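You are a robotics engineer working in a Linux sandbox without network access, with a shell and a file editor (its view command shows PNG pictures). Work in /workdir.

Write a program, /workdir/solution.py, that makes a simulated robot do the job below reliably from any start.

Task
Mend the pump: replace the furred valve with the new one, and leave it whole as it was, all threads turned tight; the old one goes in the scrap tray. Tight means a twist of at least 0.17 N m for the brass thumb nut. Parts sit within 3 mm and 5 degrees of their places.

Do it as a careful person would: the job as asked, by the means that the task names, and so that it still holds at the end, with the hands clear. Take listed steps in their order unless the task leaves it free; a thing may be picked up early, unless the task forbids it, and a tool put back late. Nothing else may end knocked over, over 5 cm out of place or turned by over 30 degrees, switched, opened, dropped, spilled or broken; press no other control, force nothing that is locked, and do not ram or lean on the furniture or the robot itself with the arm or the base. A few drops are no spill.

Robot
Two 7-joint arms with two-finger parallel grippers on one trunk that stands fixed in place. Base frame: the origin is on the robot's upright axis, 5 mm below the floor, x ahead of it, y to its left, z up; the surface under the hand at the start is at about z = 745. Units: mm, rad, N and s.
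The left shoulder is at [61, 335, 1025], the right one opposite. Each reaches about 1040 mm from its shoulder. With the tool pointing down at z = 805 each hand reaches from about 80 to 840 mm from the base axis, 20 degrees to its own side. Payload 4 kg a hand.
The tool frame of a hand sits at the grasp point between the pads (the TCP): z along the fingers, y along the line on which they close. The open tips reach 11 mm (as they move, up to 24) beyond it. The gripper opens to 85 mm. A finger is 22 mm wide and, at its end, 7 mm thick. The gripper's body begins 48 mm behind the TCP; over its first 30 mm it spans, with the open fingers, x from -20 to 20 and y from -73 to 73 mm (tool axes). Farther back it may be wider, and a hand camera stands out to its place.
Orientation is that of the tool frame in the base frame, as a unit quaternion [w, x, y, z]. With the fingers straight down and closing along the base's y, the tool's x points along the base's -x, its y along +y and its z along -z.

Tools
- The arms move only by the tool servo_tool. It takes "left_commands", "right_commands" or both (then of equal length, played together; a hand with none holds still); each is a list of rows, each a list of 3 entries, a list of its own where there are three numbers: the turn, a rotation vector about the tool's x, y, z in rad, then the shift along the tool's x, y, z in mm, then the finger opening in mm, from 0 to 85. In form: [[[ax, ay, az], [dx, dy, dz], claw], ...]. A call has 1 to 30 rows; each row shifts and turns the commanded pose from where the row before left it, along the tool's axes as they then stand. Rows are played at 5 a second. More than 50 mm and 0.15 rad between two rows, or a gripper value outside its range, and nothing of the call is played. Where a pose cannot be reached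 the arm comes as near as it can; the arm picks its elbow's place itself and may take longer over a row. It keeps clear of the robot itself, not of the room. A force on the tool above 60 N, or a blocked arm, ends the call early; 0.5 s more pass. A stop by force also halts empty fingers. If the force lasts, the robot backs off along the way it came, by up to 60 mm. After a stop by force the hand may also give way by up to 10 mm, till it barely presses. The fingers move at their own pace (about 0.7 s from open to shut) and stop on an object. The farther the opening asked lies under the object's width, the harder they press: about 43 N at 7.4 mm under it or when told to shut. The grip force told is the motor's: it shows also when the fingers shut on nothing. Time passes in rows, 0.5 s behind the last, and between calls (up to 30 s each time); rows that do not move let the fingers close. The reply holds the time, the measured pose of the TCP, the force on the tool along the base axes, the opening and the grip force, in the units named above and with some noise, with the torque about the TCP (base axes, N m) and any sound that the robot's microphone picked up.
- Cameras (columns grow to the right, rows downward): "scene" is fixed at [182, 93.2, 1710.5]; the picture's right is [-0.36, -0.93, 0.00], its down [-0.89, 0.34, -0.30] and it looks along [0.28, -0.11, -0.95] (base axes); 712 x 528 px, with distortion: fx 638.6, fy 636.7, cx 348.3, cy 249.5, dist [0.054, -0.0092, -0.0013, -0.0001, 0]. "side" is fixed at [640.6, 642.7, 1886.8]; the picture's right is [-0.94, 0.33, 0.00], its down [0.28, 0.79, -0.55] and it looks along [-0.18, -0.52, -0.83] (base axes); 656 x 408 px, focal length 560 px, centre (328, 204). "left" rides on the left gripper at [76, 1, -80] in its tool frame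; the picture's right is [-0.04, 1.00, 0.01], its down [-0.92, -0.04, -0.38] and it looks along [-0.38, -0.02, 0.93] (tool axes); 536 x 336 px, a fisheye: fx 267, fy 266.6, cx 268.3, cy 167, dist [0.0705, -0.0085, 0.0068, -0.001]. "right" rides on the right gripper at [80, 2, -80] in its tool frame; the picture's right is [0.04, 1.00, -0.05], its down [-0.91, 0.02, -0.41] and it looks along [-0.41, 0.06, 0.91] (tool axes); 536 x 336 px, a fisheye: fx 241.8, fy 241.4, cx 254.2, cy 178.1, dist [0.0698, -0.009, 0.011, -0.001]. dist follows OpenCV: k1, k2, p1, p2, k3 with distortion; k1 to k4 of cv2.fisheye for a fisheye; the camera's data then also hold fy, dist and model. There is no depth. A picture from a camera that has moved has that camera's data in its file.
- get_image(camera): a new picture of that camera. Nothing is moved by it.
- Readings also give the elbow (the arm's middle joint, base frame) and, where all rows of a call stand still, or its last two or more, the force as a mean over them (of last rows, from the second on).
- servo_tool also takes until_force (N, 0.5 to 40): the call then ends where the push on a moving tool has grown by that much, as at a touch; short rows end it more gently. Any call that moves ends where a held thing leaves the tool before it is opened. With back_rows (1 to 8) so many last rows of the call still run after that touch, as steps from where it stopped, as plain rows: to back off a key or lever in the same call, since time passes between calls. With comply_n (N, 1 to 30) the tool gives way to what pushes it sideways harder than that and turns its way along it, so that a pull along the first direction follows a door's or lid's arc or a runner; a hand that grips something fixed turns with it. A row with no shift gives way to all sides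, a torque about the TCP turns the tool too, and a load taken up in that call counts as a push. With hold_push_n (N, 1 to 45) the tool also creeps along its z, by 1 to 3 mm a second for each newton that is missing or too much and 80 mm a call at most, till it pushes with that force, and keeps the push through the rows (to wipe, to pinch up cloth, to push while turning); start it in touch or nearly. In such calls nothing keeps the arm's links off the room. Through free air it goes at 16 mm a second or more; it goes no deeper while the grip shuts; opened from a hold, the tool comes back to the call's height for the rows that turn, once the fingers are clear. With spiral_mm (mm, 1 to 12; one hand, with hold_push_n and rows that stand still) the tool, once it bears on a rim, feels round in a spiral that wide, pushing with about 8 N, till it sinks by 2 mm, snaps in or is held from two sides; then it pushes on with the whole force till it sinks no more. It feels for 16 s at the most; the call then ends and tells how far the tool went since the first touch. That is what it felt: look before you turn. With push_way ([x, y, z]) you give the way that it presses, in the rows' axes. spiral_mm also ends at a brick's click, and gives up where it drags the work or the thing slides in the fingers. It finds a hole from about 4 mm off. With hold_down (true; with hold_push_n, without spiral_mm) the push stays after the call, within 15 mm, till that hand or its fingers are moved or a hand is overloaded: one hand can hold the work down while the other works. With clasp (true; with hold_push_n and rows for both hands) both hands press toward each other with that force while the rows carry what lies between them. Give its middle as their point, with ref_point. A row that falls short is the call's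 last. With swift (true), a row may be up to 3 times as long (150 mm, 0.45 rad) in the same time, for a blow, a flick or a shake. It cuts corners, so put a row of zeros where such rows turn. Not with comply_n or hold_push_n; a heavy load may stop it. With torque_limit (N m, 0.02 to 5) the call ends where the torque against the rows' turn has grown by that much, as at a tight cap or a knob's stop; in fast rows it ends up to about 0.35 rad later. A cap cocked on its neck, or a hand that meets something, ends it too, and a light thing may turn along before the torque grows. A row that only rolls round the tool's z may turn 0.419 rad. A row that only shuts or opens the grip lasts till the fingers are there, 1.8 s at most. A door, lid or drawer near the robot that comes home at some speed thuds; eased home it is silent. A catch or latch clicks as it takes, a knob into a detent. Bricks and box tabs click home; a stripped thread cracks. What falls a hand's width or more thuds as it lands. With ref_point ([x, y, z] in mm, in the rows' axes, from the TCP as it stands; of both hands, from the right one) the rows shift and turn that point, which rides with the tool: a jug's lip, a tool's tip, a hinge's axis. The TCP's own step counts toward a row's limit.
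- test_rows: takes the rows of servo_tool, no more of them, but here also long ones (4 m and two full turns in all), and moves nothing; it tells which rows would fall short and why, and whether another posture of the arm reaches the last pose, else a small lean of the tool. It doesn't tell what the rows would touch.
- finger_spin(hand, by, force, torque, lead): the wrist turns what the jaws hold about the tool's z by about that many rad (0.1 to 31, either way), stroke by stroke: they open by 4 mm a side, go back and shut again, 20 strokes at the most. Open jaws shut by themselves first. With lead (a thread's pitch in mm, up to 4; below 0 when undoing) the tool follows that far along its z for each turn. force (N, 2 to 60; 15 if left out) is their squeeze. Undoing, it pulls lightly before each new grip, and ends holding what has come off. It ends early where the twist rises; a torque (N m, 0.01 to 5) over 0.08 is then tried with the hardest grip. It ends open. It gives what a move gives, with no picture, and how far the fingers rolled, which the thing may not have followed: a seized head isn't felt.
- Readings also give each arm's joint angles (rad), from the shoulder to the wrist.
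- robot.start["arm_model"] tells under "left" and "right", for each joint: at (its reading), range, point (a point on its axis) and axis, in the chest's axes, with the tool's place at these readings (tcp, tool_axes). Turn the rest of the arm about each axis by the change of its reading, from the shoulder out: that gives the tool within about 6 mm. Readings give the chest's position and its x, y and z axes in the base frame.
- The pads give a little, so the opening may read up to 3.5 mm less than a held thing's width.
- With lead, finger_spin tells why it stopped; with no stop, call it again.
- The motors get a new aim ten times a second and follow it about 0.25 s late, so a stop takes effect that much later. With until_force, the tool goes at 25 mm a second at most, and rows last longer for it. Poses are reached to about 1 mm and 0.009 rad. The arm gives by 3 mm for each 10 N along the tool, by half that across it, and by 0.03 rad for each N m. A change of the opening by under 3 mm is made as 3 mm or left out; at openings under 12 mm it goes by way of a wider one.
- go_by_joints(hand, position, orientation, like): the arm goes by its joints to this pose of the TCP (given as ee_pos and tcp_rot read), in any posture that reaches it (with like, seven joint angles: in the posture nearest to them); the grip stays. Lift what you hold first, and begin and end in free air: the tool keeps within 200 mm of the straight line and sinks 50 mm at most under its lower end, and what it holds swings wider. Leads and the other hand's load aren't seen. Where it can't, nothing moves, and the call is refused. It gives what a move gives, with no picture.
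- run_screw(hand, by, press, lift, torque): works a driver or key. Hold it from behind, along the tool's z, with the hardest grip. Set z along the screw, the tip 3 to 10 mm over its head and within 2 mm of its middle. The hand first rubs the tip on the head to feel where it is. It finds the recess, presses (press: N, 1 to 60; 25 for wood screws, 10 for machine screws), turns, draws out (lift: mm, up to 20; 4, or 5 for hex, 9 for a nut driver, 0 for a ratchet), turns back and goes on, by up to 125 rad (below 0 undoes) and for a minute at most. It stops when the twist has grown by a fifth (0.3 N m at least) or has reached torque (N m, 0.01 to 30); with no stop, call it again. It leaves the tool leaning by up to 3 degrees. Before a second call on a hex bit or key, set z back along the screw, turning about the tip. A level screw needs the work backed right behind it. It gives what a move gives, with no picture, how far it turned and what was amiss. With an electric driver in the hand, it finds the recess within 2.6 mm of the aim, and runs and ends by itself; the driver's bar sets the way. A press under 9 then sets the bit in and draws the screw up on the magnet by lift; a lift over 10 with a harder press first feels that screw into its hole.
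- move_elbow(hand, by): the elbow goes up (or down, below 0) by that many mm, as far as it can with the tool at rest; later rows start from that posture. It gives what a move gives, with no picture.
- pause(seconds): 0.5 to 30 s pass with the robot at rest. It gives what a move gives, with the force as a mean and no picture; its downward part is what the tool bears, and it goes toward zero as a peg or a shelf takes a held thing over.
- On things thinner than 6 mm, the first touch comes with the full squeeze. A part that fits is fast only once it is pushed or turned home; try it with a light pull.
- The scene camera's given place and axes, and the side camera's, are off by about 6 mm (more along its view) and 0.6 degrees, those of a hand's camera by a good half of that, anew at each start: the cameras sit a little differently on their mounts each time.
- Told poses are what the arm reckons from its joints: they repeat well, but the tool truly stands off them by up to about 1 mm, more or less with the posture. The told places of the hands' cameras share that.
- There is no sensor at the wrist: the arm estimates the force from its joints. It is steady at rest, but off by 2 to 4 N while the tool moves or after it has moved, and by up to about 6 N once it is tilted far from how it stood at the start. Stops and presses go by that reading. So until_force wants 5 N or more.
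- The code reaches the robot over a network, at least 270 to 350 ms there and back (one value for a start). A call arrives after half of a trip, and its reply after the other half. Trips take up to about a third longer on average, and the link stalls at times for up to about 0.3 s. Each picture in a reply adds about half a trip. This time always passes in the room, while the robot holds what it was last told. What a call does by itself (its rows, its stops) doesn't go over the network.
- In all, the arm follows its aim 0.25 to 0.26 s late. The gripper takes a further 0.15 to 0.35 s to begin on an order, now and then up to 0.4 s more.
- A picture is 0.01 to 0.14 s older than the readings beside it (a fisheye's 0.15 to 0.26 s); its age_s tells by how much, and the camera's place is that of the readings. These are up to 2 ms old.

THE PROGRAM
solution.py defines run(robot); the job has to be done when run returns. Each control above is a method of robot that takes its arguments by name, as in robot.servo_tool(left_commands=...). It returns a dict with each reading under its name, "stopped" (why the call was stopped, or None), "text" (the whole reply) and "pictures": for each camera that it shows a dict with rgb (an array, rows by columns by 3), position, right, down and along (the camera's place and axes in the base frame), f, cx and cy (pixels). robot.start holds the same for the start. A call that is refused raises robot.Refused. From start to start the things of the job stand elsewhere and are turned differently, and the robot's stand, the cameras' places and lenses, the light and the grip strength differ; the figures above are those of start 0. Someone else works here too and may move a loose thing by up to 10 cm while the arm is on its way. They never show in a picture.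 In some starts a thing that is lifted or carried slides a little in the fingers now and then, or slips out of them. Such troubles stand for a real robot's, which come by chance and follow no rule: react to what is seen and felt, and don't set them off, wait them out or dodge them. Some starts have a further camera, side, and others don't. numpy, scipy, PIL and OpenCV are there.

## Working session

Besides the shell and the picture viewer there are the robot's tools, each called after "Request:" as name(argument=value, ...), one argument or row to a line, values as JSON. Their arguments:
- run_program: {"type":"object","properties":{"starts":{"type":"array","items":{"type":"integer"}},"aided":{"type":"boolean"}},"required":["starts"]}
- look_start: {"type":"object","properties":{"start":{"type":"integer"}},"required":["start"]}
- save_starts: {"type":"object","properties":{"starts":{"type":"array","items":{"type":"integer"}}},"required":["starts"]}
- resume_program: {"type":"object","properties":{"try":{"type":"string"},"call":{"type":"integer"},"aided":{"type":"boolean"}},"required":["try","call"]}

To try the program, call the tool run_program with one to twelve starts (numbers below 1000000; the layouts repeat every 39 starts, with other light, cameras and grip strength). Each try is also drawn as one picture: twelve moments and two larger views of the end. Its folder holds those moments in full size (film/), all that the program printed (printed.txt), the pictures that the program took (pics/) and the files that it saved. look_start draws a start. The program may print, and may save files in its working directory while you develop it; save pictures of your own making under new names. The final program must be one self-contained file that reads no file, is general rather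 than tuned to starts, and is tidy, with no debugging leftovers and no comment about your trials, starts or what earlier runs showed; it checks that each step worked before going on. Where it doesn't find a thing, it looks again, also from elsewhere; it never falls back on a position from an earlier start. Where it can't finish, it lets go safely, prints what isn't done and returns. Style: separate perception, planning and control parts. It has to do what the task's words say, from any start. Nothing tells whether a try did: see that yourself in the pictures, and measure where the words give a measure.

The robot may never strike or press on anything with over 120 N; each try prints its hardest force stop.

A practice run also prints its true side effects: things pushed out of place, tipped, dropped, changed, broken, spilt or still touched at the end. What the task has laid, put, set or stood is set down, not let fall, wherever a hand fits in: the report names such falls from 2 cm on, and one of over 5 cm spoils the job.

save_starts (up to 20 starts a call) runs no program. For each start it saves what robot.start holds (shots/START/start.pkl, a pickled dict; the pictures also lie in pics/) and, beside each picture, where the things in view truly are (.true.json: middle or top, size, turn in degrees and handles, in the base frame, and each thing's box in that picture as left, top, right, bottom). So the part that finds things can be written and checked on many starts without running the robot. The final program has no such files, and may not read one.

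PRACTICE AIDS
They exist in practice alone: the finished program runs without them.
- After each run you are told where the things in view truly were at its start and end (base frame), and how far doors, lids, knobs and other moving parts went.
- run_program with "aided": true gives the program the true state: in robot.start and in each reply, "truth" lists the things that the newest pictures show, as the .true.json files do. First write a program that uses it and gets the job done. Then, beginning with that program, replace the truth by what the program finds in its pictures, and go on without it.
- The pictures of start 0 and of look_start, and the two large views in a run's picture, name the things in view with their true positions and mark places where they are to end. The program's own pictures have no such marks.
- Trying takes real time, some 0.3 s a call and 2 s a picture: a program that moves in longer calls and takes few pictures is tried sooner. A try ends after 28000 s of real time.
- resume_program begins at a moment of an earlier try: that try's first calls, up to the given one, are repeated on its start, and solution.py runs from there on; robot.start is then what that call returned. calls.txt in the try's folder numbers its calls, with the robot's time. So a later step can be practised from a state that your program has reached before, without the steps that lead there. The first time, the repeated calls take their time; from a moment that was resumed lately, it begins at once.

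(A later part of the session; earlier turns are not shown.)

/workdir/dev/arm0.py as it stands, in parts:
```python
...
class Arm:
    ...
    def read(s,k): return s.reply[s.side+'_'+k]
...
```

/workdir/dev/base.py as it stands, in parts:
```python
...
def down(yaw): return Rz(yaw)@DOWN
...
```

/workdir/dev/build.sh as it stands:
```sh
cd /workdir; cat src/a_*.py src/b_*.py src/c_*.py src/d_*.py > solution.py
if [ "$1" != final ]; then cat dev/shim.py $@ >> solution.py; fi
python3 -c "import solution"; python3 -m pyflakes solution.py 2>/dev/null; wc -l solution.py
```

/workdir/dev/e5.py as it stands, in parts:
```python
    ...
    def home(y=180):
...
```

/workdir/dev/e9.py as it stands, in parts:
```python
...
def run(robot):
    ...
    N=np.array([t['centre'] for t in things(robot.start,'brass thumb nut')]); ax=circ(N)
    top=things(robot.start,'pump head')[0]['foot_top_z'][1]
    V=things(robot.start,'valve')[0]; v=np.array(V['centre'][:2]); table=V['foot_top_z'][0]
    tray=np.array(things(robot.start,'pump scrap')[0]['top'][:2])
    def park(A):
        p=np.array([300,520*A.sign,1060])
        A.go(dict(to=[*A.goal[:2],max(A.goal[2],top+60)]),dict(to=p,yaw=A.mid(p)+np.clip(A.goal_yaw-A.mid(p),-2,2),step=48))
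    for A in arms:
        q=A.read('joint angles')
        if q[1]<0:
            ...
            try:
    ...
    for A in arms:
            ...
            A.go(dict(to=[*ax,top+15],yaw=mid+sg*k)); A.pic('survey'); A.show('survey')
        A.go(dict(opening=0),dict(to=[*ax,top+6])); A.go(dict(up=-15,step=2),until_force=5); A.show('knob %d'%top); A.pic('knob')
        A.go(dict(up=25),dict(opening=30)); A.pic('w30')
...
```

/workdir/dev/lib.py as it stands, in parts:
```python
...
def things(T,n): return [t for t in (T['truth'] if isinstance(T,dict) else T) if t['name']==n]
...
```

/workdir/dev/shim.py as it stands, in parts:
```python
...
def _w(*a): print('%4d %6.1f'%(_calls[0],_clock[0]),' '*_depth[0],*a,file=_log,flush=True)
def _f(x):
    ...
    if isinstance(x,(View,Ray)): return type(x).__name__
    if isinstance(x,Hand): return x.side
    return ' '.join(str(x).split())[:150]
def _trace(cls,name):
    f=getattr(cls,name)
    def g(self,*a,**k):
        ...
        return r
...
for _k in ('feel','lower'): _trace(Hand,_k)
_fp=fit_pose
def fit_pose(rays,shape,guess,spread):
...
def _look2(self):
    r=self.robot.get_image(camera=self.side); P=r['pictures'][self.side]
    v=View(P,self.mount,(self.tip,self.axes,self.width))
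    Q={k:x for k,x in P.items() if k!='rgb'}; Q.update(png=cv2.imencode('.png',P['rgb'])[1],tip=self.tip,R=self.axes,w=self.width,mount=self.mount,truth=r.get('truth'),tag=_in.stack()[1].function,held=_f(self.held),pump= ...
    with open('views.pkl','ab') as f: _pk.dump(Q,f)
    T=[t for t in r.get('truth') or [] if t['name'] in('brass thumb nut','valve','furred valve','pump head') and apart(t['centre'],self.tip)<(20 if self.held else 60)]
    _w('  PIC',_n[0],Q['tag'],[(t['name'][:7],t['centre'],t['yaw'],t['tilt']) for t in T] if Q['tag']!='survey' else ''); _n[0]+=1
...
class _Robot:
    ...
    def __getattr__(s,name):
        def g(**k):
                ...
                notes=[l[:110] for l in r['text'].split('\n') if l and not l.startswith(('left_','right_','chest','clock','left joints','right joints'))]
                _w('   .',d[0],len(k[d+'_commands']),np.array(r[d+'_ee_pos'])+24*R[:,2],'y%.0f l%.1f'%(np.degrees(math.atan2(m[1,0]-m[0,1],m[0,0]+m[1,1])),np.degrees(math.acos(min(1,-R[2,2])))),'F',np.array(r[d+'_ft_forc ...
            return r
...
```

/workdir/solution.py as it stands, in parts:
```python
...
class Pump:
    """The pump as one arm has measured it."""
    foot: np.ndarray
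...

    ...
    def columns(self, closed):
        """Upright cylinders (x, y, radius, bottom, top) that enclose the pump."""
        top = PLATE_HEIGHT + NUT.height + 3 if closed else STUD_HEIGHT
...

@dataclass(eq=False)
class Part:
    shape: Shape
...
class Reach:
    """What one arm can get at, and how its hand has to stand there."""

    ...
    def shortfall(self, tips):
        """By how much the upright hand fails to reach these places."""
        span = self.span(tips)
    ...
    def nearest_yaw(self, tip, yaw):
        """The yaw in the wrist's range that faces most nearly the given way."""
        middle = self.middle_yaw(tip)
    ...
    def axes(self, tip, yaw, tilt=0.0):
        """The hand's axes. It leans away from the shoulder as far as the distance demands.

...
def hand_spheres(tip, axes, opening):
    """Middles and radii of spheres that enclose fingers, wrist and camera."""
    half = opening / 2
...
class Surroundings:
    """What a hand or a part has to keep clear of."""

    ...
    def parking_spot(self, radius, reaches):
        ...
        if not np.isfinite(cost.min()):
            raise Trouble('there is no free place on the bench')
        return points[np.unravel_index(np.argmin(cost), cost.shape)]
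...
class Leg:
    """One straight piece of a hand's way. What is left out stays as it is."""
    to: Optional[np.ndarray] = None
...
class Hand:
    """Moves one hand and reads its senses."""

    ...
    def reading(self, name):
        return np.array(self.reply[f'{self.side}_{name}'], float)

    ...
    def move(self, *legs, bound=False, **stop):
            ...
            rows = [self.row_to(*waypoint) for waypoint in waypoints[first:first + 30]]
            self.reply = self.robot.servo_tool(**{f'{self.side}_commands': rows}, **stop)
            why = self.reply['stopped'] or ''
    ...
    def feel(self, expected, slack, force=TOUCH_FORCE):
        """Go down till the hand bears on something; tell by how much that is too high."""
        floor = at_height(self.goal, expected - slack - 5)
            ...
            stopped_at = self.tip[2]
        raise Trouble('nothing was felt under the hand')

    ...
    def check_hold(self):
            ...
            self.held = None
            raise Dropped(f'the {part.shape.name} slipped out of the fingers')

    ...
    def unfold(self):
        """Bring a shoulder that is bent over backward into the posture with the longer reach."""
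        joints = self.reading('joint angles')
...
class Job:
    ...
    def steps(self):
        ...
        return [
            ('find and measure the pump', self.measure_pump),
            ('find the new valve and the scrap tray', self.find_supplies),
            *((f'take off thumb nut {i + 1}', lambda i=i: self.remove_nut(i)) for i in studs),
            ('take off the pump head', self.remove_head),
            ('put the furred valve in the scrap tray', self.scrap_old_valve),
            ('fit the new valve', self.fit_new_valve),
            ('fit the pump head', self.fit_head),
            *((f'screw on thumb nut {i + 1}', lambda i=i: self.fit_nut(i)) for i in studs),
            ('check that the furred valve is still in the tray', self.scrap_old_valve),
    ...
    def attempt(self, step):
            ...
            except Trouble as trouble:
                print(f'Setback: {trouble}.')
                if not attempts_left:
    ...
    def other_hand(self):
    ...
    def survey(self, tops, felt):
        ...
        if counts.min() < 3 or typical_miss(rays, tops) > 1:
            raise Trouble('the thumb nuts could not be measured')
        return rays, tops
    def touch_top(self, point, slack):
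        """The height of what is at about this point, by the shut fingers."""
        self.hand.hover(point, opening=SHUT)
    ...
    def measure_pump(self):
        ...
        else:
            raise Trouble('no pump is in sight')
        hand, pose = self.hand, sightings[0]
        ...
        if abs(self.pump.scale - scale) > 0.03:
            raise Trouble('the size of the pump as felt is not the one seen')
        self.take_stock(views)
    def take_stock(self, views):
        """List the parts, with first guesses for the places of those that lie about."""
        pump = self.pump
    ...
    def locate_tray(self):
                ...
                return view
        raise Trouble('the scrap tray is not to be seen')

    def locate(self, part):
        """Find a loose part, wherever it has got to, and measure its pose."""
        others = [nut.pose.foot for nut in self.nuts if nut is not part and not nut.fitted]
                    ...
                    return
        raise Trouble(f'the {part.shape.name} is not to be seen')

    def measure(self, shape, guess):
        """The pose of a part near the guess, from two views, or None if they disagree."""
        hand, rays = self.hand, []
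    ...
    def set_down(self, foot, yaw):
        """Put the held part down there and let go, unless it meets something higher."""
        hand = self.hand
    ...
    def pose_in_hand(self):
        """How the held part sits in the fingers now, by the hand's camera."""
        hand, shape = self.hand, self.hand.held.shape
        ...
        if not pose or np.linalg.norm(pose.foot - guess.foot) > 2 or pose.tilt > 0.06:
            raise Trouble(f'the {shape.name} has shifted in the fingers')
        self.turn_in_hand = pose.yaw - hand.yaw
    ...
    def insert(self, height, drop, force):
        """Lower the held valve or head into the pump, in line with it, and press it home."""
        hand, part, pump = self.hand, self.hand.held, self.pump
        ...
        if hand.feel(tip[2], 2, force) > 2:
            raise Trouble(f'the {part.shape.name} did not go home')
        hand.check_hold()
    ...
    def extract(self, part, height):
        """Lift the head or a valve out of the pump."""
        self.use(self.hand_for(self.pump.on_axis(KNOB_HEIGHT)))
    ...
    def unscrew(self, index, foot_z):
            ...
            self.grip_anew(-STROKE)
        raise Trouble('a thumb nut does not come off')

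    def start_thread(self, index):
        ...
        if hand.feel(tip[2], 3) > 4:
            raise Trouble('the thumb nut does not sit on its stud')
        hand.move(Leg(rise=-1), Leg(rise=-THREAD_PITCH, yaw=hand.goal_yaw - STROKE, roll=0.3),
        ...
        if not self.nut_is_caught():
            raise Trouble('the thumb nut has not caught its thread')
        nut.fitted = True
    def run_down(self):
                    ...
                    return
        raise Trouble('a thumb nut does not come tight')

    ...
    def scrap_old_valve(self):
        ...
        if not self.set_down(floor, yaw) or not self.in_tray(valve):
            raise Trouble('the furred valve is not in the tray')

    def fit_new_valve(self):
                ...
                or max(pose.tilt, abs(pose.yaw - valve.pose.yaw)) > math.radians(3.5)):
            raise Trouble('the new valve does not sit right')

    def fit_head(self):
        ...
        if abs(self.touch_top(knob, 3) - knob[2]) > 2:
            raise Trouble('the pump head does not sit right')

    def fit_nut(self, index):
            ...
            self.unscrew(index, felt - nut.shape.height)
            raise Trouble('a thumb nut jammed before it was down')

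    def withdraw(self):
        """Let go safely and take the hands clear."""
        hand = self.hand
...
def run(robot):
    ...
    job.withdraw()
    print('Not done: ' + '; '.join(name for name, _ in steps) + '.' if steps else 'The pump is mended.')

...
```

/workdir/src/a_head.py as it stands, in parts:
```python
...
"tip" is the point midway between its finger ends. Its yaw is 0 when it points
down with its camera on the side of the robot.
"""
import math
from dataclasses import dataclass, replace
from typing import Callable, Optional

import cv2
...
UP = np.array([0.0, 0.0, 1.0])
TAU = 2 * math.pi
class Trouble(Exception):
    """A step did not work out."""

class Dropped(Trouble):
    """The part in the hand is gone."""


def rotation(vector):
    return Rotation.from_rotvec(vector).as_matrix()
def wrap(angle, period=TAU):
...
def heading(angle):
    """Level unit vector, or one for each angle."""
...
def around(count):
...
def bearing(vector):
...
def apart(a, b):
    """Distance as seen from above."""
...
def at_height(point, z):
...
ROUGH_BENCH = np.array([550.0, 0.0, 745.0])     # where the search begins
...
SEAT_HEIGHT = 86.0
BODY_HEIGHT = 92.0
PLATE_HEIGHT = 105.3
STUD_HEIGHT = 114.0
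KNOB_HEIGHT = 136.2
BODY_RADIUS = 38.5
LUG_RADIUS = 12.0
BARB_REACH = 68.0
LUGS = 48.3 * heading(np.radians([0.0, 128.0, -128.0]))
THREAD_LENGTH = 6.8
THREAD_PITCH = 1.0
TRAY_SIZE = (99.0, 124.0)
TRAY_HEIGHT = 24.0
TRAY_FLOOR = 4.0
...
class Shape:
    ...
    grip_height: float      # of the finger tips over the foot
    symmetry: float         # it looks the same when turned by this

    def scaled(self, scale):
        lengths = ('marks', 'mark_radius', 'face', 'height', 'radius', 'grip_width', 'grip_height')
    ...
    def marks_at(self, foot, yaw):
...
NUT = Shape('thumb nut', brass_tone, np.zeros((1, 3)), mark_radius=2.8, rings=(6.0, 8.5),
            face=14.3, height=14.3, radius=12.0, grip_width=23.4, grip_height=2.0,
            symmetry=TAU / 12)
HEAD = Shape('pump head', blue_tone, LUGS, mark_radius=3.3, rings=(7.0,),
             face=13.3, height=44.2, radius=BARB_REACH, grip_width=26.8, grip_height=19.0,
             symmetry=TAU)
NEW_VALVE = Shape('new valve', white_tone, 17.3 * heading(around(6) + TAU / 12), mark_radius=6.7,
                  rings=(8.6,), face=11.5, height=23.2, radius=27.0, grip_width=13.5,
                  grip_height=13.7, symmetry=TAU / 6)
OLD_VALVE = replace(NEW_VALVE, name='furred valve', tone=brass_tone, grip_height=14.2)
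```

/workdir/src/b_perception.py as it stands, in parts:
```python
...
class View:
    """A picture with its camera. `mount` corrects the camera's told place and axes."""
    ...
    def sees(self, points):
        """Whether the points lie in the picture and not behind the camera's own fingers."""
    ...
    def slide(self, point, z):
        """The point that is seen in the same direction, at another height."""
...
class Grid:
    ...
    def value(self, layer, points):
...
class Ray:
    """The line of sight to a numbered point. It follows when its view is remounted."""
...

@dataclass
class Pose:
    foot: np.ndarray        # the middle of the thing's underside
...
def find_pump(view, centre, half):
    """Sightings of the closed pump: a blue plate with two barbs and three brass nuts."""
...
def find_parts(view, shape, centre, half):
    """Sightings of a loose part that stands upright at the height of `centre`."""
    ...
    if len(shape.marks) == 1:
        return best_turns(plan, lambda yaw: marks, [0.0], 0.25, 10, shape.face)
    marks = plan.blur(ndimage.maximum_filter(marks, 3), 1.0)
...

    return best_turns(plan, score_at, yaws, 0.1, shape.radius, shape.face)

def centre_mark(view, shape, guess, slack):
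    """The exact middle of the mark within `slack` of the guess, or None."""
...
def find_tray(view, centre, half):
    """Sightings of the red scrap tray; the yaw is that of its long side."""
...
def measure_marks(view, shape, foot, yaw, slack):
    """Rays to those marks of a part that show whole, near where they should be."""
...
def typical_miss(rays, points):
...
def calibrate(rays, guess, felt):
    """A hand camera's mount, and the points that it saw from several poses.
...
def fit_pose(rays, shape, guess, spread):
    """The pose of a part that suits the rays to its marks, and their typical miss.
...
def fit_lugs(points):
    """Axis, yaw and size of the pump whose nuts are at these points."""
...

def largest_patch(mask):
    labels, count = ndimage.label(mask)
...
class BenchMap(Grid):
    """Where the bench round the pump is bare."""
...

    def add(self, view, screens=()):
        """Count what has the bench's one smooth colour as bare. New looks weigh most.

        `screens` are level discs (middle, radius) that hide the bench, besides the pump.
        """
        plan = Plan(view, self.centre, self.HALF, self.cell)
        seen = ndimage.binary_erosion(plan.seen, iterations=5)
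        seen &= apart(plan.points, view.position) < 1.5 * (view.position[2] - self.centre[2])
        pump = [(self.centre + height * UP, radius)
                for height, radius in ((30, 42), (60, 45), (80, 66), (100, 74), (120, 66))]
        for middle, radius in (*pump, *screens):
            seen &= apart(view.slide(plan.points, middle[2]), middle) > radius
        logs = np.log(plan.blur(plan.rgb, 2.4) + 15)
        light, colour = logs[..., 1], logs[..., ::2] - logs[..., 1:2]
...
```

View /workdir/start0/pics/000_scene.png

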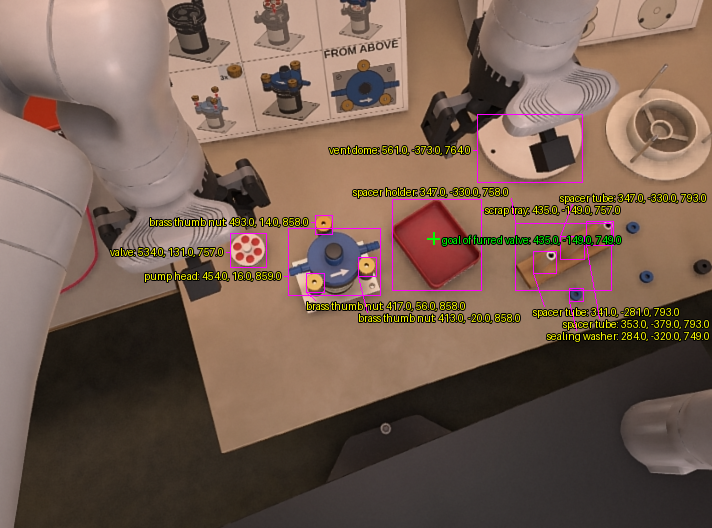

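```bash
cd /workdir && mkdir -p old && cp -r src old/src_014 && python3 - <<'EOF'
import re
p='src/a_head.py'; s=open(p).read()
s=s.replace("from typing import Callable, Optional\n","from functools import partial\nfrom typing import Callable, Optional\n")
s=s.replace('''class Dropped(Trouble):
    """The part in the hand is gone."""


''','')
s=s.replace('''    symmetry: float         # it looks the same when turned by this
''','''    symmetry: float         # it looks the same when turned by this
    least_score: float      # of a sighting that is worth a closer look
''')
s=s.replace("symmetry=TAU / 12)","symmetry=TAU / 12, least_score=0.27)")
s=s.replace("symmetry=TAU)","symmetry=TAU, least_score=0.2)")
s=s.replace("grip_height=13.7, symmetry=TAU / 6)","grip_height=13.7, symmetry=TAU / 6, least_score=0.11)")
open(p,'w').write(s)

p='src/b_perception.py'; s=open(p).read()
s=s.replace("[0.0], 0.25, 10, shape.face)","[0.0], shape.least_score, 10, shape.face)")
s=s.replace("yaws, 0.1, shape.radius, shape.face)","yaws, shape.least_score, shape.radius, shape.face)")
s=s.replace('''    def add(self, view, screens=()):
        """Count what has the bench's one smooth colour as bare. New looks weigh most.

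        `screens` are level discs (middle, radius) that hide the bench, besides the pump.
        """
''','''    def add(self, view):
        """Count what has the bench's one smooth colour as bare. New looks weigh most."""
''')
s=s.replace('''        pump = [(self.centre + height * UP, radius)
                for height, radius in ((30, 42), (60, 45), (80, 66), (100, 74), (120, 66))]
        for middle, radius in (*pump, *screens):
            seen &= apart(view.slide(plan.points, middle[2]), middle) > radius
''','''        seen &= ~behind_pump(view, plan.points, self.centre)
''')
s=s.replace('''def largest_patch(mask):''','''def behind_pump(view, points, foot):
    """Whether the pump may hide these points."""
    return np.any([apart(view.slide(points, foot[2] + height), foot) < radius for height, radius
                   in ((30, 42), (60, 45), (80, 66), (100, 74), (120, 66))], 0)


def largest_patch(mask):''')
open(p,'w').write(s)
EOF
cat > src/c_planning.py <<'EOF'
# ---------------------------------------------------------------------------
# Planning
# ---------------------------------------------------------------------------

TIP_LENGTH = 24.0           # from the TCP to the ends of nearly shut fingers
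FINGER_WIDTH = 22.0
WRIST_LENGTH = 333.5        # from the finger ends to the wrist joint
ARM_LENGTH = 731.0          # from the shoulder to the wrist joint, just short of straight
ARM_FOLDED = 270.0
YAW_RANGE = 2.75            # either side of the wrist's middle position
POINTING_DOWN = np.diag([-1.0, 1.0, -1.0])
GRIP_PLAY = 10.0            # how much wider than a part the fingers open


@dataclass
class Pump:
    """The pump as one arm has measured it."""
    foot: np.ndarray
    yaw: float
    scale: float
    studs: np.ndarray

    def level(self, height):
        return self.foot[2] + self.scale * height

    def on_axis(self, height):
        return at_height(self.foot, self.level(height))

    def on_stud(self, index, height):
        return at_height(self.studs[index], self.level(height))

    def columns(self, closed):
        """Upright cylinders (x, y, radius, bottom, top) that enclose the pump."""
        top = PLATE_HEIGHT + NUT.height + 3 if closed else STUD_HEIGHT
        columns = [(self.foot, BODY_RADIUS, 0, PLATE_HEIGHT)]
        columns += [(stud, LUG_RADIUS, 70, top) for stud in self.studs]
        if closed:
            barbs = self.foot + (BARB_REACH - 10) * heading(self.yaw + np.radians([90, -90]))
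            columns += [(barb, 12, BODY_HEIGHT, PLATE_HEIGHT) for barb in barbs]
            columns += [(self.foot, HEAD.grip_width / 2, 0, KNOB_HEIGHT)]
        return [(*place[:2], self.scale * radius, self.level(low), self.level(high))
                for place, radius, low, high in columns]


@dataclass(eq=False)
class Part:
    shape: Shape
    pose: Pose                          # where it was last known to be
    fitted: bool = True                 # whether it sits in the pump
    fallen: bool = False                # whether it lies as it fell
    spot: Optional[np.ndarray] = None   # its place on the bench

    def columns(self, foot):
        x, y, z = foot
        return [(x, y, self.shape.radius, z, z + self.shape.face),
                (x, y, self.shape.grip_width / 2, z, z + self.shape.height)]


class Reach:
    """What one arm can get at, and how its hand has to stand there."""

    def __init__(self, side):
        self.sign = 1 if side == 'left' else -1
        self.shoulder = np.array([60.0, 330.0 * self.sign, 1025.0])
        self.rest = np.array([300.0, 520.0 * self.sign, 1060.0])

    def span(self, tips):
        return np.linalg.norm(tips + WRIST_LENGTH * UP - self.shoulder, axis=-1)

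    def shortfall(self, tips):
        """By how much the upright hand fails to reach these places."""
        span = self.span(tips)
        return np.maximum(0, np.maximum(span - ARM_LENGTH, ARM_FOLDED - span))

    def middle_yaw(self, tip):
        return bearing(tip - self.shoulder) + self.sign * math.pi

    def nearest_yaw(self, tip, yaw):
        """The yaw in the wrist's range that faces most nearly the given way."""
        middle = self.middle_yaw(tip)
        return middle + np.clip(wrap(yaw - middle), -YAW_RANGE, YAW_RANGE)

    def axes(self, tip, yaw, tilt):
        """The hand's axes. It leans away from the shoulder as far as the distance demands."""
        way = tip - self.shoulder
        length = np.linalg.norm(way)
        cosine = (length ** 2 + WRIST_LENGTH ** 2 - ARM_LENGTH ** 2) / (2 * length * WRIST_LENGTH)
        lean = max(0.0, math.acos(-way[2] / length) - math.acos(np.clip(cosine, -1, 1)))
        return (rotation(lean * heading(bearing(way) - math.pi / 2)) @ rotation(yaw * UP)
                @ rotation([0, -tilt, 0]) @ POINTING_DOWN)

    def least_turn(self, tip, yaw, symmetry, start):
        """Of the yaws that are like this one, the nearest to `start` in the wrist's range."""
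        middle = self.middle_yaw(tip)
        spare = max(0.0, YAW_RANGE - symmetry / 2)
        start = np.clip(start, middle - spare, middle + spare)
        return start + wrap(yaw - start, symmetry)


def hand_spheres(tip, axes, opening):
    """Middles and radii of spheres that enclose fingers, wrist and camera."""
    half = opening / 2
    fingers = ((half + 2, 10, 9), (half + 5, 30, 12), (half + 16, 55, 18), (40, 85, 22))
    wrist = [(0, 0, -125, 42), (0, 0, -170, 46), (80, 0, -112, 25), (75, 0, -185, 45)]
    spheres = np.array(wrist + [(0, side * y, -back, radius)
                                for side in (1, -1) for y, back, radius in fingers])
    return tip + spheres[:, :3] @ axes.T, spheres[:, 3]


def grip_point(shape, foot, tilt):
    """Where the tip goes to grip a part. The corners of tilted fingers need more height."""
    return foot + (shape.grip_height + FINGER_WIDTH / 2 * abs(math.sin(tilt))) * UP


def marks_hidden(shape, turn):
    """How badly a part that is held at this turn against the hand hides its marks."""
    facing = -shape.marks @ heading(-turn) / (np.linalg.norm(shape.marks[0]) + 1e-9)
    return 1 - np.sort(facing)[-2:][0]


class Surroundings:
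    """What a hand or a part has to keep clear of."""

    def __init__(self, bench, columns):
        self.bench, self.room = bench, bench.room()
        self.columns = np.array(columns)

    def stance_cost(self, reach, shape, foot, yaw, tilt):
        """High where the hand comes near a thing, hangs over unknown ground or is overturned."""
        tip = grip_point(shape, foot, tilt)
        middles, radii = hand_spheres(tip, reach.axes(tip, yaw, tilt), shape.grip_width + GRIP_PLAY)
        across = apart(middles[:, None], self.columns) - self.columns[:, 2]
        z = middles[:, 2:]
        upward = np.maximum(self.columns[:, 3] - z, z - self.columns[:, 4])
        clearance = (np.hypot(np.maximum(across, 0), np.maximum(upward, 0)) - radii[:, None]).min()
        overhang = (radii - self.bench.value(self.room, middles)).max()
        twist = abs(yaw - reach.middle_yaw(tip))
        return (4 * max(0, 20 - clearance) + 30 * max(0, 5 - clearance) + 0.2 * max(0, overhang)
                + twist + 1000 * max(0, twist - YAW_RANGE))

    def stance_to_grip(self, reach, part, dislike):
        """The best yaw and tilt for gripping a loose part; `dislike` rates a yaw besides."""
        shape, pose = part.shape, part.pose
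        middle = reach.middle_yaw(pose.foot)

        def cost(stance):
            yaw, tilt = stance
            return (self.stance_cost(reach, shape, pose.foot, yaw, tilt) + dislike(yaw)
                    + 30 * marks_hidden(shape, pose.yaw - yaw) + 100 * (tilt > 0) + 100 * tilt)

        yaws = middle + wrap(pose.yaw + around(12) - middle)
        return min(((yaw, tilt) for yaw in yaws for tilt in (0.0, 0.2, 0.35, 0.5)), key=cost)

    def yaw_to_set_down(self, reach, shape, foot, tilt, start):
        """The best yaw for setting a part down, for a hand that now has the yaw `start`."""
        middle = reach.middle_yaw(foot)
        return min(middle + wrap(start + around(36) - middle), key=lambda yaw:
                   self.stance_cost(reach, shape, foot, yaw, tilt) + 15 * abs(yaw - start))

    def parking_spot(self, radius, source, reaches):
        """Bare bench for a thing of this radius: near where it comes from, with room all round."""
        points, room = self.bench.points, self.room
        for column in self.columns:
            room = np.minimum(room, apart(points, column) - column[2])
        spare = room - max(radius, 30)
        cost = 2 * np.maximum(0, 25 - spare) + 0.25 * apart(points, source)
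        for reach, weight in zip(reaches, (10, 1)):
            cost += weight * reach.shortfall(points + 1.3 * KNOB_HEIGHT * UP)
        cost[(spare < 3) | (apart(points, self.bench.centre) < 135)] = np.inf
        if not np.isfinite(cost.min()):
            raise Trouble('there is no free place on the bench')
        return points[np.unravel_index(np.argmin(cost), cost.shape)]


EOF
cat > src/d_control.py <<'EOF'
# ---------------------------------------------------------------------------
# Control: one hand
# ---------------------------------------------------------------------------

SHUT, OPEN = 0.0, 85.0
TOUCH_FORCE = 5.0
ROW_SHIFT, ROW_TURN, ROW_ROLL, CALL_ROWS = 48.0, 0.145, 0.41, 30    # what servo_tool takes


@dataclass
class Leg:
    """One straight piece of a hand's way. What is left out stays as it is."""
    to: Optional[np.ndarray] = None
    rise: float = 0.0
    yaw: Optional[float] = None
    tilt: Optional[float] = None
    opening: Optional[float] = None
    pace: float = 35.0      # mm a row
    roll: float = 0.125     # rad a row


@dataclass
class Hold:
    """How a part sits in the fingers."""
    part: Part
    height: float           # of the tip over the part's foot
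    turn: float             # of the part against the hand


class Hand:
    """Moves one hand and reads its senses."""

    def __init__(self, robot, side):
        self.robot, self.side, self.reach = robot, side, Reach(side)
        self.reply = robot.start
        self.opening = min(OPEN, self.width)
        self.mount = np.zeros(6)
        self.pump = None
        self.hold = None
        self.adopt_pose()

    def reading(self, name):
        return np.array(self.reply[f'{self.side}_{name}'], float)

    @property
    def width(self):
        return float(self.reading('gripper_width'))

    @property
    def axes(self):
        return Rotation.from_quat(np.roll(self.reading('tcp_rot'), -1)).as_matrix()

    @property
    def tip(self):
        return self.reading('ee_pos') + TIP_LENGTH * self.axes[:, 2]

    @property
    def yaw(self):
        turn = self.axes @ POINTING_DOWN
        yaw = math.atan2(turn[1, 0] - turn[0, 1], turn[0, 0] + turn[1, 1])
        rough = self.reach.middle_yaw(self.tip) - self.reach.sign * self.reading('joint angles')[6]
        return rough + wrap(yaw - rough)

    @property
    def travel_height(self):
        """A height of the tip at which hand and load pass over everything."""
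        if self.pump is None:
            return ROUGH_BENCH[2] + KNOB_HEIGHT + 50
        return self.pump.level(KNOB_HEIGHT) + (18 if self.hold else 30)

    def look(self):
        picture = self.robot.get_image(camera=self.side)['pictures'][self.side]
        return View(picture, self.mount, (self.tip, self.axes, self.width))

    def adopt_pose(self):
        """Take the measured pose for the aim: the commanded pose, from which rows count."""
        self.aim, self.aim_axes = self.reading('ee_pos'), self.axes
        self.goal, self.goal_yaw = self.tip, self.yaw
        upright = self.reach.axes(self.goal, self.goal_yaw, 0.0)
        self.goal_tilt = -Rotation.from_matrix(upright.T @ self.axes).as_rotvec()[1]
        self.doubt = np.full(6, 2.0)    # of the aim, against that of one reading

    def rows_to(self, tip, yaw, tilt):
        """Rows that take the aim to this stance: one, if the limits allow it."""
        axes = self.reach.axes(tip, yaw, tilt)
        shift = tip - TIP_LENGTH * axes[:, 2] - self.aim
        turn = Rotation.from_matrix(self.aim_axes.T @ axes).as_rotvec()
        count = max(np.linalg.norm(shift) / ROW_SHIFT, np.linalg.norm(turn) / ROW_TURN, 1)
        if count > 1 and np.linalg.norm(shift) < 0.5 and np.linalg.norm(turn[:2]) < 0.004:
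            turn[:2] = 0
            count = abs(turn[2]) / ROW_ROLL
        count, rows = math.ceil(count), []
        for _ in range(count):
            rows.append([(turn / count).tolist(), (shift / count @ self.aim_axes).tolist(),
                         self.opening])
            self.aim_axes = self.aim_axes @ rotation(turn / count)
        self.aim = self.aim + shift
        self.goal, self.goal_yaw, self.goal_tilt = tip, yaw, tilt
        return rows

    def rows_for(self, leg):
        tip, yaw, tilt = self.goal, self.goal_yaw, self.goal_tilt
        shift = (0 if leg.to is None else leg.to - tip) + leg.rise * UP
        roll = 0 if leg.yaw is None else leg.yaw - yaw
        swing = 0 if leg.tilt is None else leg.tilt - tilt
        self.opening = float(self.opening if leg.opening is None else leg.opening)
        count = math.ceil(max(np.linalg.norm(shift) / leg.pace, math.hypot(roll, swing) / leg.roll))
        if count == 0:
            return [[[0.0] * 3, [0.0] * 3, self.opening]]
        return [row for share in np.arange(1, count + 1) / count for row in
                self.rows_to(tip + share * shift, yaw + share * roll, tilt + share * swing)]

    def play(self, legs, **stop):
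        """Send the legs to the robot; tell why it stopped early, if it did."""
        rows = [row for leg in legs for row in self.rows_for(leg)]
        for first in range(0, len(rows), CALL_ROWS):
            commands = {f'{self.side}_commands': rows[first:first + CALL_ROWS]}
            self.reply = self.robot.servo_tool(**commands, **stop)
            if self.reply['stopped'] or self.has_lost_hold():
                break
        return self.reply['stopped'] or ''

    def has_lost_hold(self):
        return (self.hold is not None and self.opening == SHUT
                and self.width < 0.5 * self.hold.part.shape.grip_width)

    def move(self, *legs, bound=False, **stop):
        """Go along the legs; tell whether the stop that was asked for ended them.

        A bound hand is held off its aim by what it grips.
        """
        start = self.goal
        why = self.play(legs, **stop)
        if self.has_lost_hold():
            part, self.hold = self.hold.part, None
            self.adopt_pose()
            if not part.fitted:
                part.fallen, part.pose = True, Pose(at_height(self.tip, self.pump.foot[2]), 0.0)
            raise Trouble(f'the {part.shape.name} slipped out of the fingers')
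        if 'asked' in why and 'until_force' in stop:
            way = (self.goal - start) / np.linalg.norm(self.goal - start)
            self.rows_to(start + way * (way @ (self.tip - start)), self.goal_yaw, self.goal_tilt)
            self.doubt[:3] += 3 * abs(way)
        elif why:
            self.adopt_pose()
            if 'asked' not in why:
                raise Trouble(why)
        elif not bound:
            self.settle()
        return bool(why)

    def settle(self):
        """Wait for a free hand to arrive, and keep the reckoning of its aim true."""
        if np.linalg.norm(self.aim - self.reading('ee_pos')) > 1.5:
            self.move(Leg(), Leg(), bound=True)
        shift = self.reading('ee_pos') - self.aim
        turn = Rotation.from_matrix(self.aim_axes.T @ self.axes).as_rotvec()
        if np.linalg.norm(shift) > 5:
            self.doubt += 20
        gain = self.doubt / (self.doubt + 1)
        self.aim = self.aim + gain[:3] * shift
        self.aim_axes = self.aim_axes @ rotation(gain[3:] * turn)
        self.doubt = gain + 0.02

    def travel(self, tip, yaw=None, tilt=0.0, opening=None):
        """Go to a place: up, across above everything, and down."""
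        if yaw is None:
            middle = self.reach.middle_yaw(tip)
            yaw = np.clip(self.goal_yaw, middle - YAW_RANGE, middle + YAW_RANGE)
        height = self.travel_height
        legs = [Leg(to=at_height(tip, max(tip[2], height)), yaw=yaw, tilt=tilt, opening=opening)]
        if self.goal[2] < height - 2:
            legs = [Leg(to=at_height(self.goal, height), pace=30), Leg(), *legs]
        if tip[2] < height:
            legs = [*legs, Leg(), Leg(to=tip, pace=25)]
        self.move(*legs)

    def hover(self, point, yaw=None, higher=0.0):
        """Go above a place to look at it; empty fingers open out of the picture."""
        self.travel(at_height(point, self.travel_height + higher), yaw,
                    opening=None if self.hold else OPEN)

    def approach(self, tip, pace=5.0, force=TOUCH_FORCE, near=0.0):
        """Go straight there, or till something is in the way; tell whether it was.

        The force reading wanders, so a stop that is not `near` counts only if it comes again.
        """
        left = math.inf
        while self.move(Leg(to=tip, pace=pace), until_force=force):
            before, left = left, np.linalg.norm(tip - self.goal)
            if left < near + 0.5 or left > before - 1:
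                return True
        return False

    def feel(self, expected, slack, force=TOUCH_FORCE):
        """Go down till the hand bears on something; tell by how much that is too high."""
        if not self.approach(at_height(self.goal, expected - slack - 5), 1.5, force, 2 * slack + 5):
            raise Trouble('nothing was felt under the hand')
        return self.tip[2] - expected

    def touch_top(self, point, slack, yaw=None):
        """The height of what is at about this point, by the shut fingers."""
        self.travel(point + (slack + 4) * UP, yaw, opening=SHUT)
        return point[2] + self.feel(point[2], slack)

    def grip(self, part):
        """Shut the fingers; tell whether the part is between them."""
        shape, pose, opening = part.shape, part.pose, self.opening
        self.move(Leg(opening=SHUT), bound=True)
        if abs(self.width - shape.grip_width) > 3.5:
            self.move(Leg(opening=opening))
            return False
        self.hold = Hold(part, self.tip[2] - pose.foot[2], pose.yaw - self.yaw)
        return True

    def release(self):
        self.move(Leg(opening=min(OPEN, self.width + GRIP_PLAY)), bound=True)
        self.hold = None

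    def unfold(self):
        """Bring a shoulder that is bent over backward into the posture with the longer reach."""
        joints = self.reading('joint angles').tolist()
        if joints[1] >= 0:
            return
        like = [wrap(joints[0] + math.pi), -joints[1], wrap(joints[2] + math.pi), *joints[3:]]
        try:
            self.reply = self.robot.go_by_joints(
                hand=self.side, position=self.reading('ee_pos').tolist(),
                orientation=self.reading('tcp_rot').tolist(), like=like)
        except self.robot.Refused:
            return
        self.adopt_pose()

    def rest(self):
        if np.linalg.norm(self.goal - self.reach.rest) > 5:
            self.travel(self.reach.rest)


# ---------------------------------------------------------------------------
# Control: the state of the work
# ---------------------------------------------------------------------------

class Work:
    """The two hands, of which one works at a time, and what is known of the things."""

    def __init__(self, robot):
        self.robot = robot
        self.hand, self.other_hand = Hand(robot, 'left'), Hand(robot, 'right')
        self.bench = self.tray = None
        self.nuts = []
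        self.head = self.old_valve = self.new_valve = None
        self.blocked = []   # columns where something unseen stood in the way

    @property
    def pump(self):
        return self.hand.pump

    def use(self, hand):
        if hand is not self.hand:
            self.hand, self.other_hand = hand, self.hand
        self.other_hand.rest()
        return hand

    def hand_for(self, *places):
        """The hand that gets best at these places, the first above all; at a tie, that at work."""
        return min((self.hand, self.other_hand),
                   key=lambda hand: [round(hand.reach.shortfall(place) / 2) for place in places])

    def others(self, part):
        return [other for other in (*self.nuts, self.head, self.old_valve, self.new_valve)
                if other is not part]

    def surroundings(self, part):
        """All that is in this part's way: the pump, the other parts and the places kept for them."""
        columns = self.pump.columns(self.head.fitted) + self.blocked
        for other in self.others(part):
            foot = other.spot if other.fitted else other.pose.foot
            if foot is not None:
                columns += other.columns(foot)
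        return Surroundings(self.bench, columns)

    def parking_spot(self, part, next_hand):
        spot = self.surroundings(part).parking_spot(
            part.shape.radius, part.pose.foot, (next_hand.reach, self.hand.reach))
        return at_height(spot, self.pump.foot[2])

    def facing_pump(self, place):
        """The yaw at which the camera sees this place from the side away from the pump."""
        return self.hand.reach.nearest_yaw(place, bearing(self.pump.foot - place))


# ---------------------------------------------------------------------------
# Control: finding things
# ---------------------------------------------------------------------------

# Stances for looking at the nuts: twist of the wrist; height over them, way back and aside.
SURVEY = ((2.6, 110, 20, 0), (1.75, 40, 0, 25), (0.9, 110, 30, 0), (0.0, 40, 25, -20),
          (-0.9, 110, 30, 0), (-1.75, 40, -15, 0), (-2.6, 50, 20, 25))


def wide_views(work):
    """Sets of views of the whole bench: at the start, with the arms aside, from the hands."""
    robot, hands = work.robot, (work.hand, work.other_hand)
    yield [View(picture) for picture in robot.start['pictures'].values()]
    for hand in hands:
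        hand.rest()
    yield [View(robot.get_image(camera=name)['pictures'][name])
           for name in robot.start['pictures'] if name not in ('left', 'right')]
    for hand in hands:
        for x in (450, 600):
            place = np.array([x, 120 * hand.reach.sign, hand.reach.rest[2]])
            work.use(hand).travel(place, hand.reach.nearest_yaw(place, 0.0), opening=OPEN)
            yield [hand.look()]


def sight_pump(work):
    """Bring a hand over the pump, trying first where most cameras agree; tell its pose."""
    for views in wide_views(work):
        sightings = [pose for view in views for pose in find_pump(view, ROUGH_BENCH, 450)]
        while sightings:
            group = max(([other for other in sightings if apart(pose.foot, other.foot) < 40]
                         for pose in sightings), key=lambda poses: sum(p.score for p in poses))
            sightings = [pose for pose in sightings if pose not in group]
            foot = np.median([pose.foot for pose in group], 0)
            hand = work.use(min((work.hand, work.other_hand), key=lambda h: h.reach.span(foot)))
            yaw = hand.reach.nearest_yaw(foot, 0.0)
            hand.travel(foot + 250 * UP - 20 * heading(yaw), yaw, opening=OPEN)
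            for pose in find_pump(hand.look(), foot, 130):
                return pose
    raise Trouble('no pump is in sight')


def survey(hand, tops, felt):
    """Look at the nuts from all round, to measure their tops and the hand's own camera."""
    middle = hand.reach.middle_yaw(tops.mean(0))
    way = math.copysign(1, hand.goal_yaw - middle)
    hand.travel(tops.mean(0) + SURVEY[0][1] * UP, opening=OPEN)
    rays = []
    for twist, height, back, aside in SURVEY:
        yaw = middle + way * twist
        hand.move(Leg(to=tops.mean(0) + rotation(yaw * UP) @ [-back, aside, height], yaw=yaw))
        view = hand.look()
        rays += [Ray(view, index, point) for index, top in enumerate(tops)
                 if view.sees(top) and (point := centre_mark(view, NUT, top, 14)) is not None]
        if rays:
            mount, tops = calibrate(rays, tops, felt)
            hand.mount = mount
    counts = np.bincount([ray.index for ray in rays], minlength=len(tops))
    if counts.min() < 3 or typical_miss(rays, tops) > 1:
        hand.mount = np.zeros(6)
        raise Trouble('the thumb nuts could not be measured')
    return rays, tops


def measure_pump(work):
    """Find the pump, and get its place by sight and its heights by touch."""
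    work.hand.unfold()
    work.other_hand.unfold()
    pose = sight_pump(work)
    hand = work.hand
    rays, tops = survey(hand, HEAD.marks_at(pose.foot + (BODY_HEIGHT + NUT.face) * UP, pose.yaw), {})
    hand.mount, tops = calibrate(rays, tops, {1: hand.touch_top(tops[1], 12)})
    axis, yaw, scale = fit_lugs(tops)
    foot = at_height(axis, tops[:, 2].min() - scale * (PLATE_HEIGHT + NUT.face))
    hand.pump = Pump(foot, yaw, scale, tops)
    knob = hand.touch_top(hand.pump.on_axis(KNOB_HEIGHT), 4)
    views = list(dict.fromkeys(ray.view for ray in rays))
    work.bench = BenchMap(foot)
    for view in views:
        work.bench.add(view)
    spot = Surroundings(work.bench, hand.pump.columns(True)).parking_spot(0, foot, [hand.reach])
    bench = hand.touch_top(spot, 6, work.facing_pump(spot))
    hand.pump = Pump(at_height(axis, bench), yaw, (knob - bench) / KNOB_HEIGHT, tops)
    if abs(hand.pump.scale - scale) > 0.03:
        raise Trouble('the size of the pump as felt is not the one seen')
    take_stock(work, views)


def take_stock(work, views):
    """List the parts, with first guesses for the places of those that lie about."""
    pump = work.pump
    nut, head, old, new = (shape.scaled(pump.scale) for shape in (NUT, HEAD, OLD_VALVE, NEW_VALVE))

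    def clearest(find):
        poses = [pose for view in views for pose in find(view)]
        return max(poses, key=lambda pose: pose.score, default=Pose(pump.foot, 0.0))

    work.nuts = [Part(nut, Pose(top - nut.height * UP, 0.0)) for top in pump.studs]
    work.head = Part(head, Pose(pump.on_axis(BODY_HEIGHT), pump.yaw))
    work.old_valve = Part(old, Pose(pump.on_axis(SEAT_HEIGHT), pump.yaw))
    work.new_valve = Part(new, clearest(lambda view: find_parts(view, new, pump.foot, 300)), False)
    work.tray = clearest(lambda view: find_tray(view, pump.foot, 250))


def show_other_hand(work):
    """Let the other arm measure the pump too, since each reckons places a little differently."""
    pump = work.pump
    hand = work.use(work.other_hand)
    hand.pump = pump
    try:
        _, tops = survey(hand, pump.studs, dict(enumerate(pump.studs[:, 2])))
        axis, yaw, _ = fit_lugs(tops)
        hand.pump = Pump(at_height(axis, pump.foot[2]), yaw, pump.scale, tops)
    finally:
        work.use(work.other_hand)


def search(work, place):
    """Views of the bench: from over the place, then round it, then round the pump."""
    work.hand.hover(place)
    yield work.hand.look()
    outline = work.bench.outline()
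    ring = work.pump.foot + 220 * heading(around(6))
    for station in (place, *sorted(ring, key=lambda point: apart(point, place))):
        if not work.hand.hold:
            work.use(work.hand_for(station))
        hand = work.hand
        if work.bench.value(outline, station)[0] and hand.reach.shortfall(station) < 40:
            middle = hand.reach.middle_yaw(station)
            for twist in math.copysign(1, hand.goal_yaw - middle) * np.linspace(2.35, -2.35, 4):
                hand.hover(station, middle + twist, higher=60)
                yield hand.look()


def locate_tray(work):
    for view in search(work, work.tray.foot):
        for pose in find_tray(view, at_height(work.tray.foot, work.pump.foot[2]), 200):
            work.tray = pose
            return
    raise Trouble('the scrap tray is not to be seen')


def candidates(work, part, view):
    """Sightings that may be this part, the likeliest first."""
    pump, outline = work.pump, work.bench.outline()
    poses = [pose for pose in find_parts(view, part.shape, at_height(view.position, pump.foot[2]), 260)
             if work.bench.value(outline, pose.foot)[0]]
    if part.fallen:
        poses += [pose for pose in find_parts(view, part.shape, pump.on_axis(PLATE_HEIGHT), 60)
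                  if apart(pose.foot, pump.foot) < 60]
    for other in work.others(part):
        top = other.pose.foot + other.shape.face * UP
        if other in work.nuts or not other.fitted:
            poses = [pose for pose in poses if 0.8 * other.shape.radius
                     < apart(view.slide(pose.foot + part.shape.face * UP, top[2]), top)]
    return sorted(poses, key=lambda pose: apart(pose.foot, part.pose.foot) - 200 * pose.score)


def locate(work, part):
    """Find a loose part, wherever it has got to, and measure its pose."""
    refuted = []
    for view in search(work, part.pose.foot):
        guesses = [pose for pose in candidates(work, part, view)
                   if sum(apart(pose.foot, place) < 12 for place in refuted) < 2]
        for guess in guesses[:3]:
            pose = measure(work, part.shape, guess)
            if pose and pose.foot[2] > work.pump.foot[2] - 5:
                if len(part.shape.marks) == 1:
                    pose.yaw = part.pose.yaw
                if pose.foot[2] < work.pump.foot[2] + 2.5:
                    pose.foot[2] = work.pump.foot[2]
                part.pose = pose
                return
            refuted.append(guess.foot)
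    raise Trouble(f'the {part.shape.name} is not to be seen')


def measure(work, shape, guess, yaw=None):
    """The pose of a part near the guess, from two views, or None if they disagree."""
    hand, rays = work.hand, []
    yaw = work.facing_pump(guess.foot) if yaw is None else yaw
    for aside in (45, -45):
        hand.hover(guess.foot + aside * heading(yaw + math.pi / 2), yaw)
        view = hand.look()
        sightings = find_parts(view, shape, guess.foot, 12)
        if not sightings:
            return None
        foot = sightings[0].foot
        turn = guess.yaw + wrap(sightings[0].yaw - guess.yaw, shape.symmetry)
        rays += (measure_marks(view, shape, foot, turn, 3)
                 or [Ray(view, *mark) for mark in enumerate(shape.marks_at(foot, turn))])
    pose, miss = fit_pose(rays, shape, guess, (20, 20))
    return pose if miss < 1.5 and abs(pose.foot[2] - guess.foot[2]) < 22 else None


# ---------------------------------------------------------------------------
# Control: handling loose parts
# ---------------------------------------------------------------------------

def choose_spot(work, part, next_hand=None):
    """Pick the place on the bench where a part is to wait, and see that it is bare."""
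    looked_at = []
    while True:
        part.spot = work.parking_spot(part, next_hand or work.hand)
        if any(apart(part.spot, place) < 30 for place in looked_at):
            return
        work.hand.hover(part.spot, work.facing_pump(part.spot))
        work.bench.add(work.hand.look())
        looked_at.append(part.spot)


def pick_up(work, part, yaw, tilt):
    """Take a part that has just been located, with a last look from close by."""
    hand, shape, pose = work.hand, part.shape, part.pose
    back = -hand.reach.axes(pose.foot, yaw, tilt)[:, 2]
    entry = grip_point(shape, pose.foot, tilt) + 55 * back
    hand.travel(entry, yaw, tilt, shape.grip_width + GRIP_PLAY + 4)
    view = hand.look()
    if not any(apart(seen.foot, pose.foot) < 5 for seen in find_parts(view, shape, pose.foot, 5)):
        raise Trouble(f'the {shape.name} is no longer where it was')
    rays = measure_marks(view, shape, pose.foot, pose.yaw, 4)
    if rays:
        part.pose = pose = fit_pose(rays, shape, pose, (3, 0.3))[0]
    tip = grip_point(shape, pose.foot, tilt)
    hand.move(Leg(to=tip + (shape.height - shape.grip_height + 8) * back, pace=15))
    if hand.approach(tip):
        hand.move(Leg(rise=2))
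    gripped = hand.tip[2] < tip[2] + 5 and hand.grip(part)
    hand.move(Leg(rise=5, pace=5), Leg(to=entry if tilt else None, pace=20))
    if not gripped:
        raise Trouble(f'the fingers missed the {shape.name}')


def set_down(work, foot):
    """Put the held part down there and let go, unless it meets something higher."""
    hand, hold = work.hand, work.hand.hold
    part, tip = hold.part, foot + hold.height * UP
    yaw = work.surroundings(part).yaw_to_set_down(
        hand.reach, part.shape, foot, hand.goal_tilt, hand.goal_yaw)
    hand.travel(tip + (TRAY_HEIGHT + 12) * UP, yaw, hand.goal_tilt)
    if hand.approach(tip + 11 * UP) or hand.feel(tip[2], 5) > 10:
        return False
    part.pose, part.fallen = Pose(at_height(hand.tip, foot[2]), hand.yaw + hold.turn), False
    hand.release()
    return True


def park(work):
    """Set the held part down at its place on the bench, or at the next free one."""
    part = work.hand.hold.part
    while True:
        if part.spot is None:
            part.spot = work.parking_spot(part, work.hand)
        if set_down(work, part.spot):
            return
        work.blocked.append((*part.spot[:2], 30, part.spot[2], work.hand.tip[2]))
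        part.spot = None


def put_aside(work, part, next_hand):
    """Move a part that lies awkwardly to open bench, within reach of the given hand."""
    if work.hand_for(part.pose.foot) is not work.hand:
        work.use(work.other_hand)
    choose_spot(work, part, next_hand)
    locate(work, part)
    stance = work.surroundings(part).stance_to_grip(work.hand.reach, part, lambda yaw: 0)
    pick_up(work, part, *stance)
    park(work)


def fetch(work, part, destination, yaw_there=None):
    """Get a loose part squarely into a hand that reaches its destination.

    `yaw_there` is the yaw that the part is to have there, if that matters.
    """
    def dislike(yaw):
        reach = work.hand.reach
        middle = reach.middle_yaw(destination)
        if yaw_there is None:
            return 3 * abs(middle + YAW_RANGE - yaw)
        end = reach.least_turn(destination, yaw + yaw_there - part.pose.yaw, part.shape.symmetry, yaw)
        return 5 * abs(end - yaw) + 1000 * max(0, abs(end - middle) - YAW_RANGE)

    for _ in range(4):
        hand = work.use(work.hand_for(grip_point(part.shape, part.pose.foot, 0), destination))
        locate(work, part)
        tip = grip_point(part.shape, part.pose.foot, 0)
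        fitter = work.hand_for(destination, tip)
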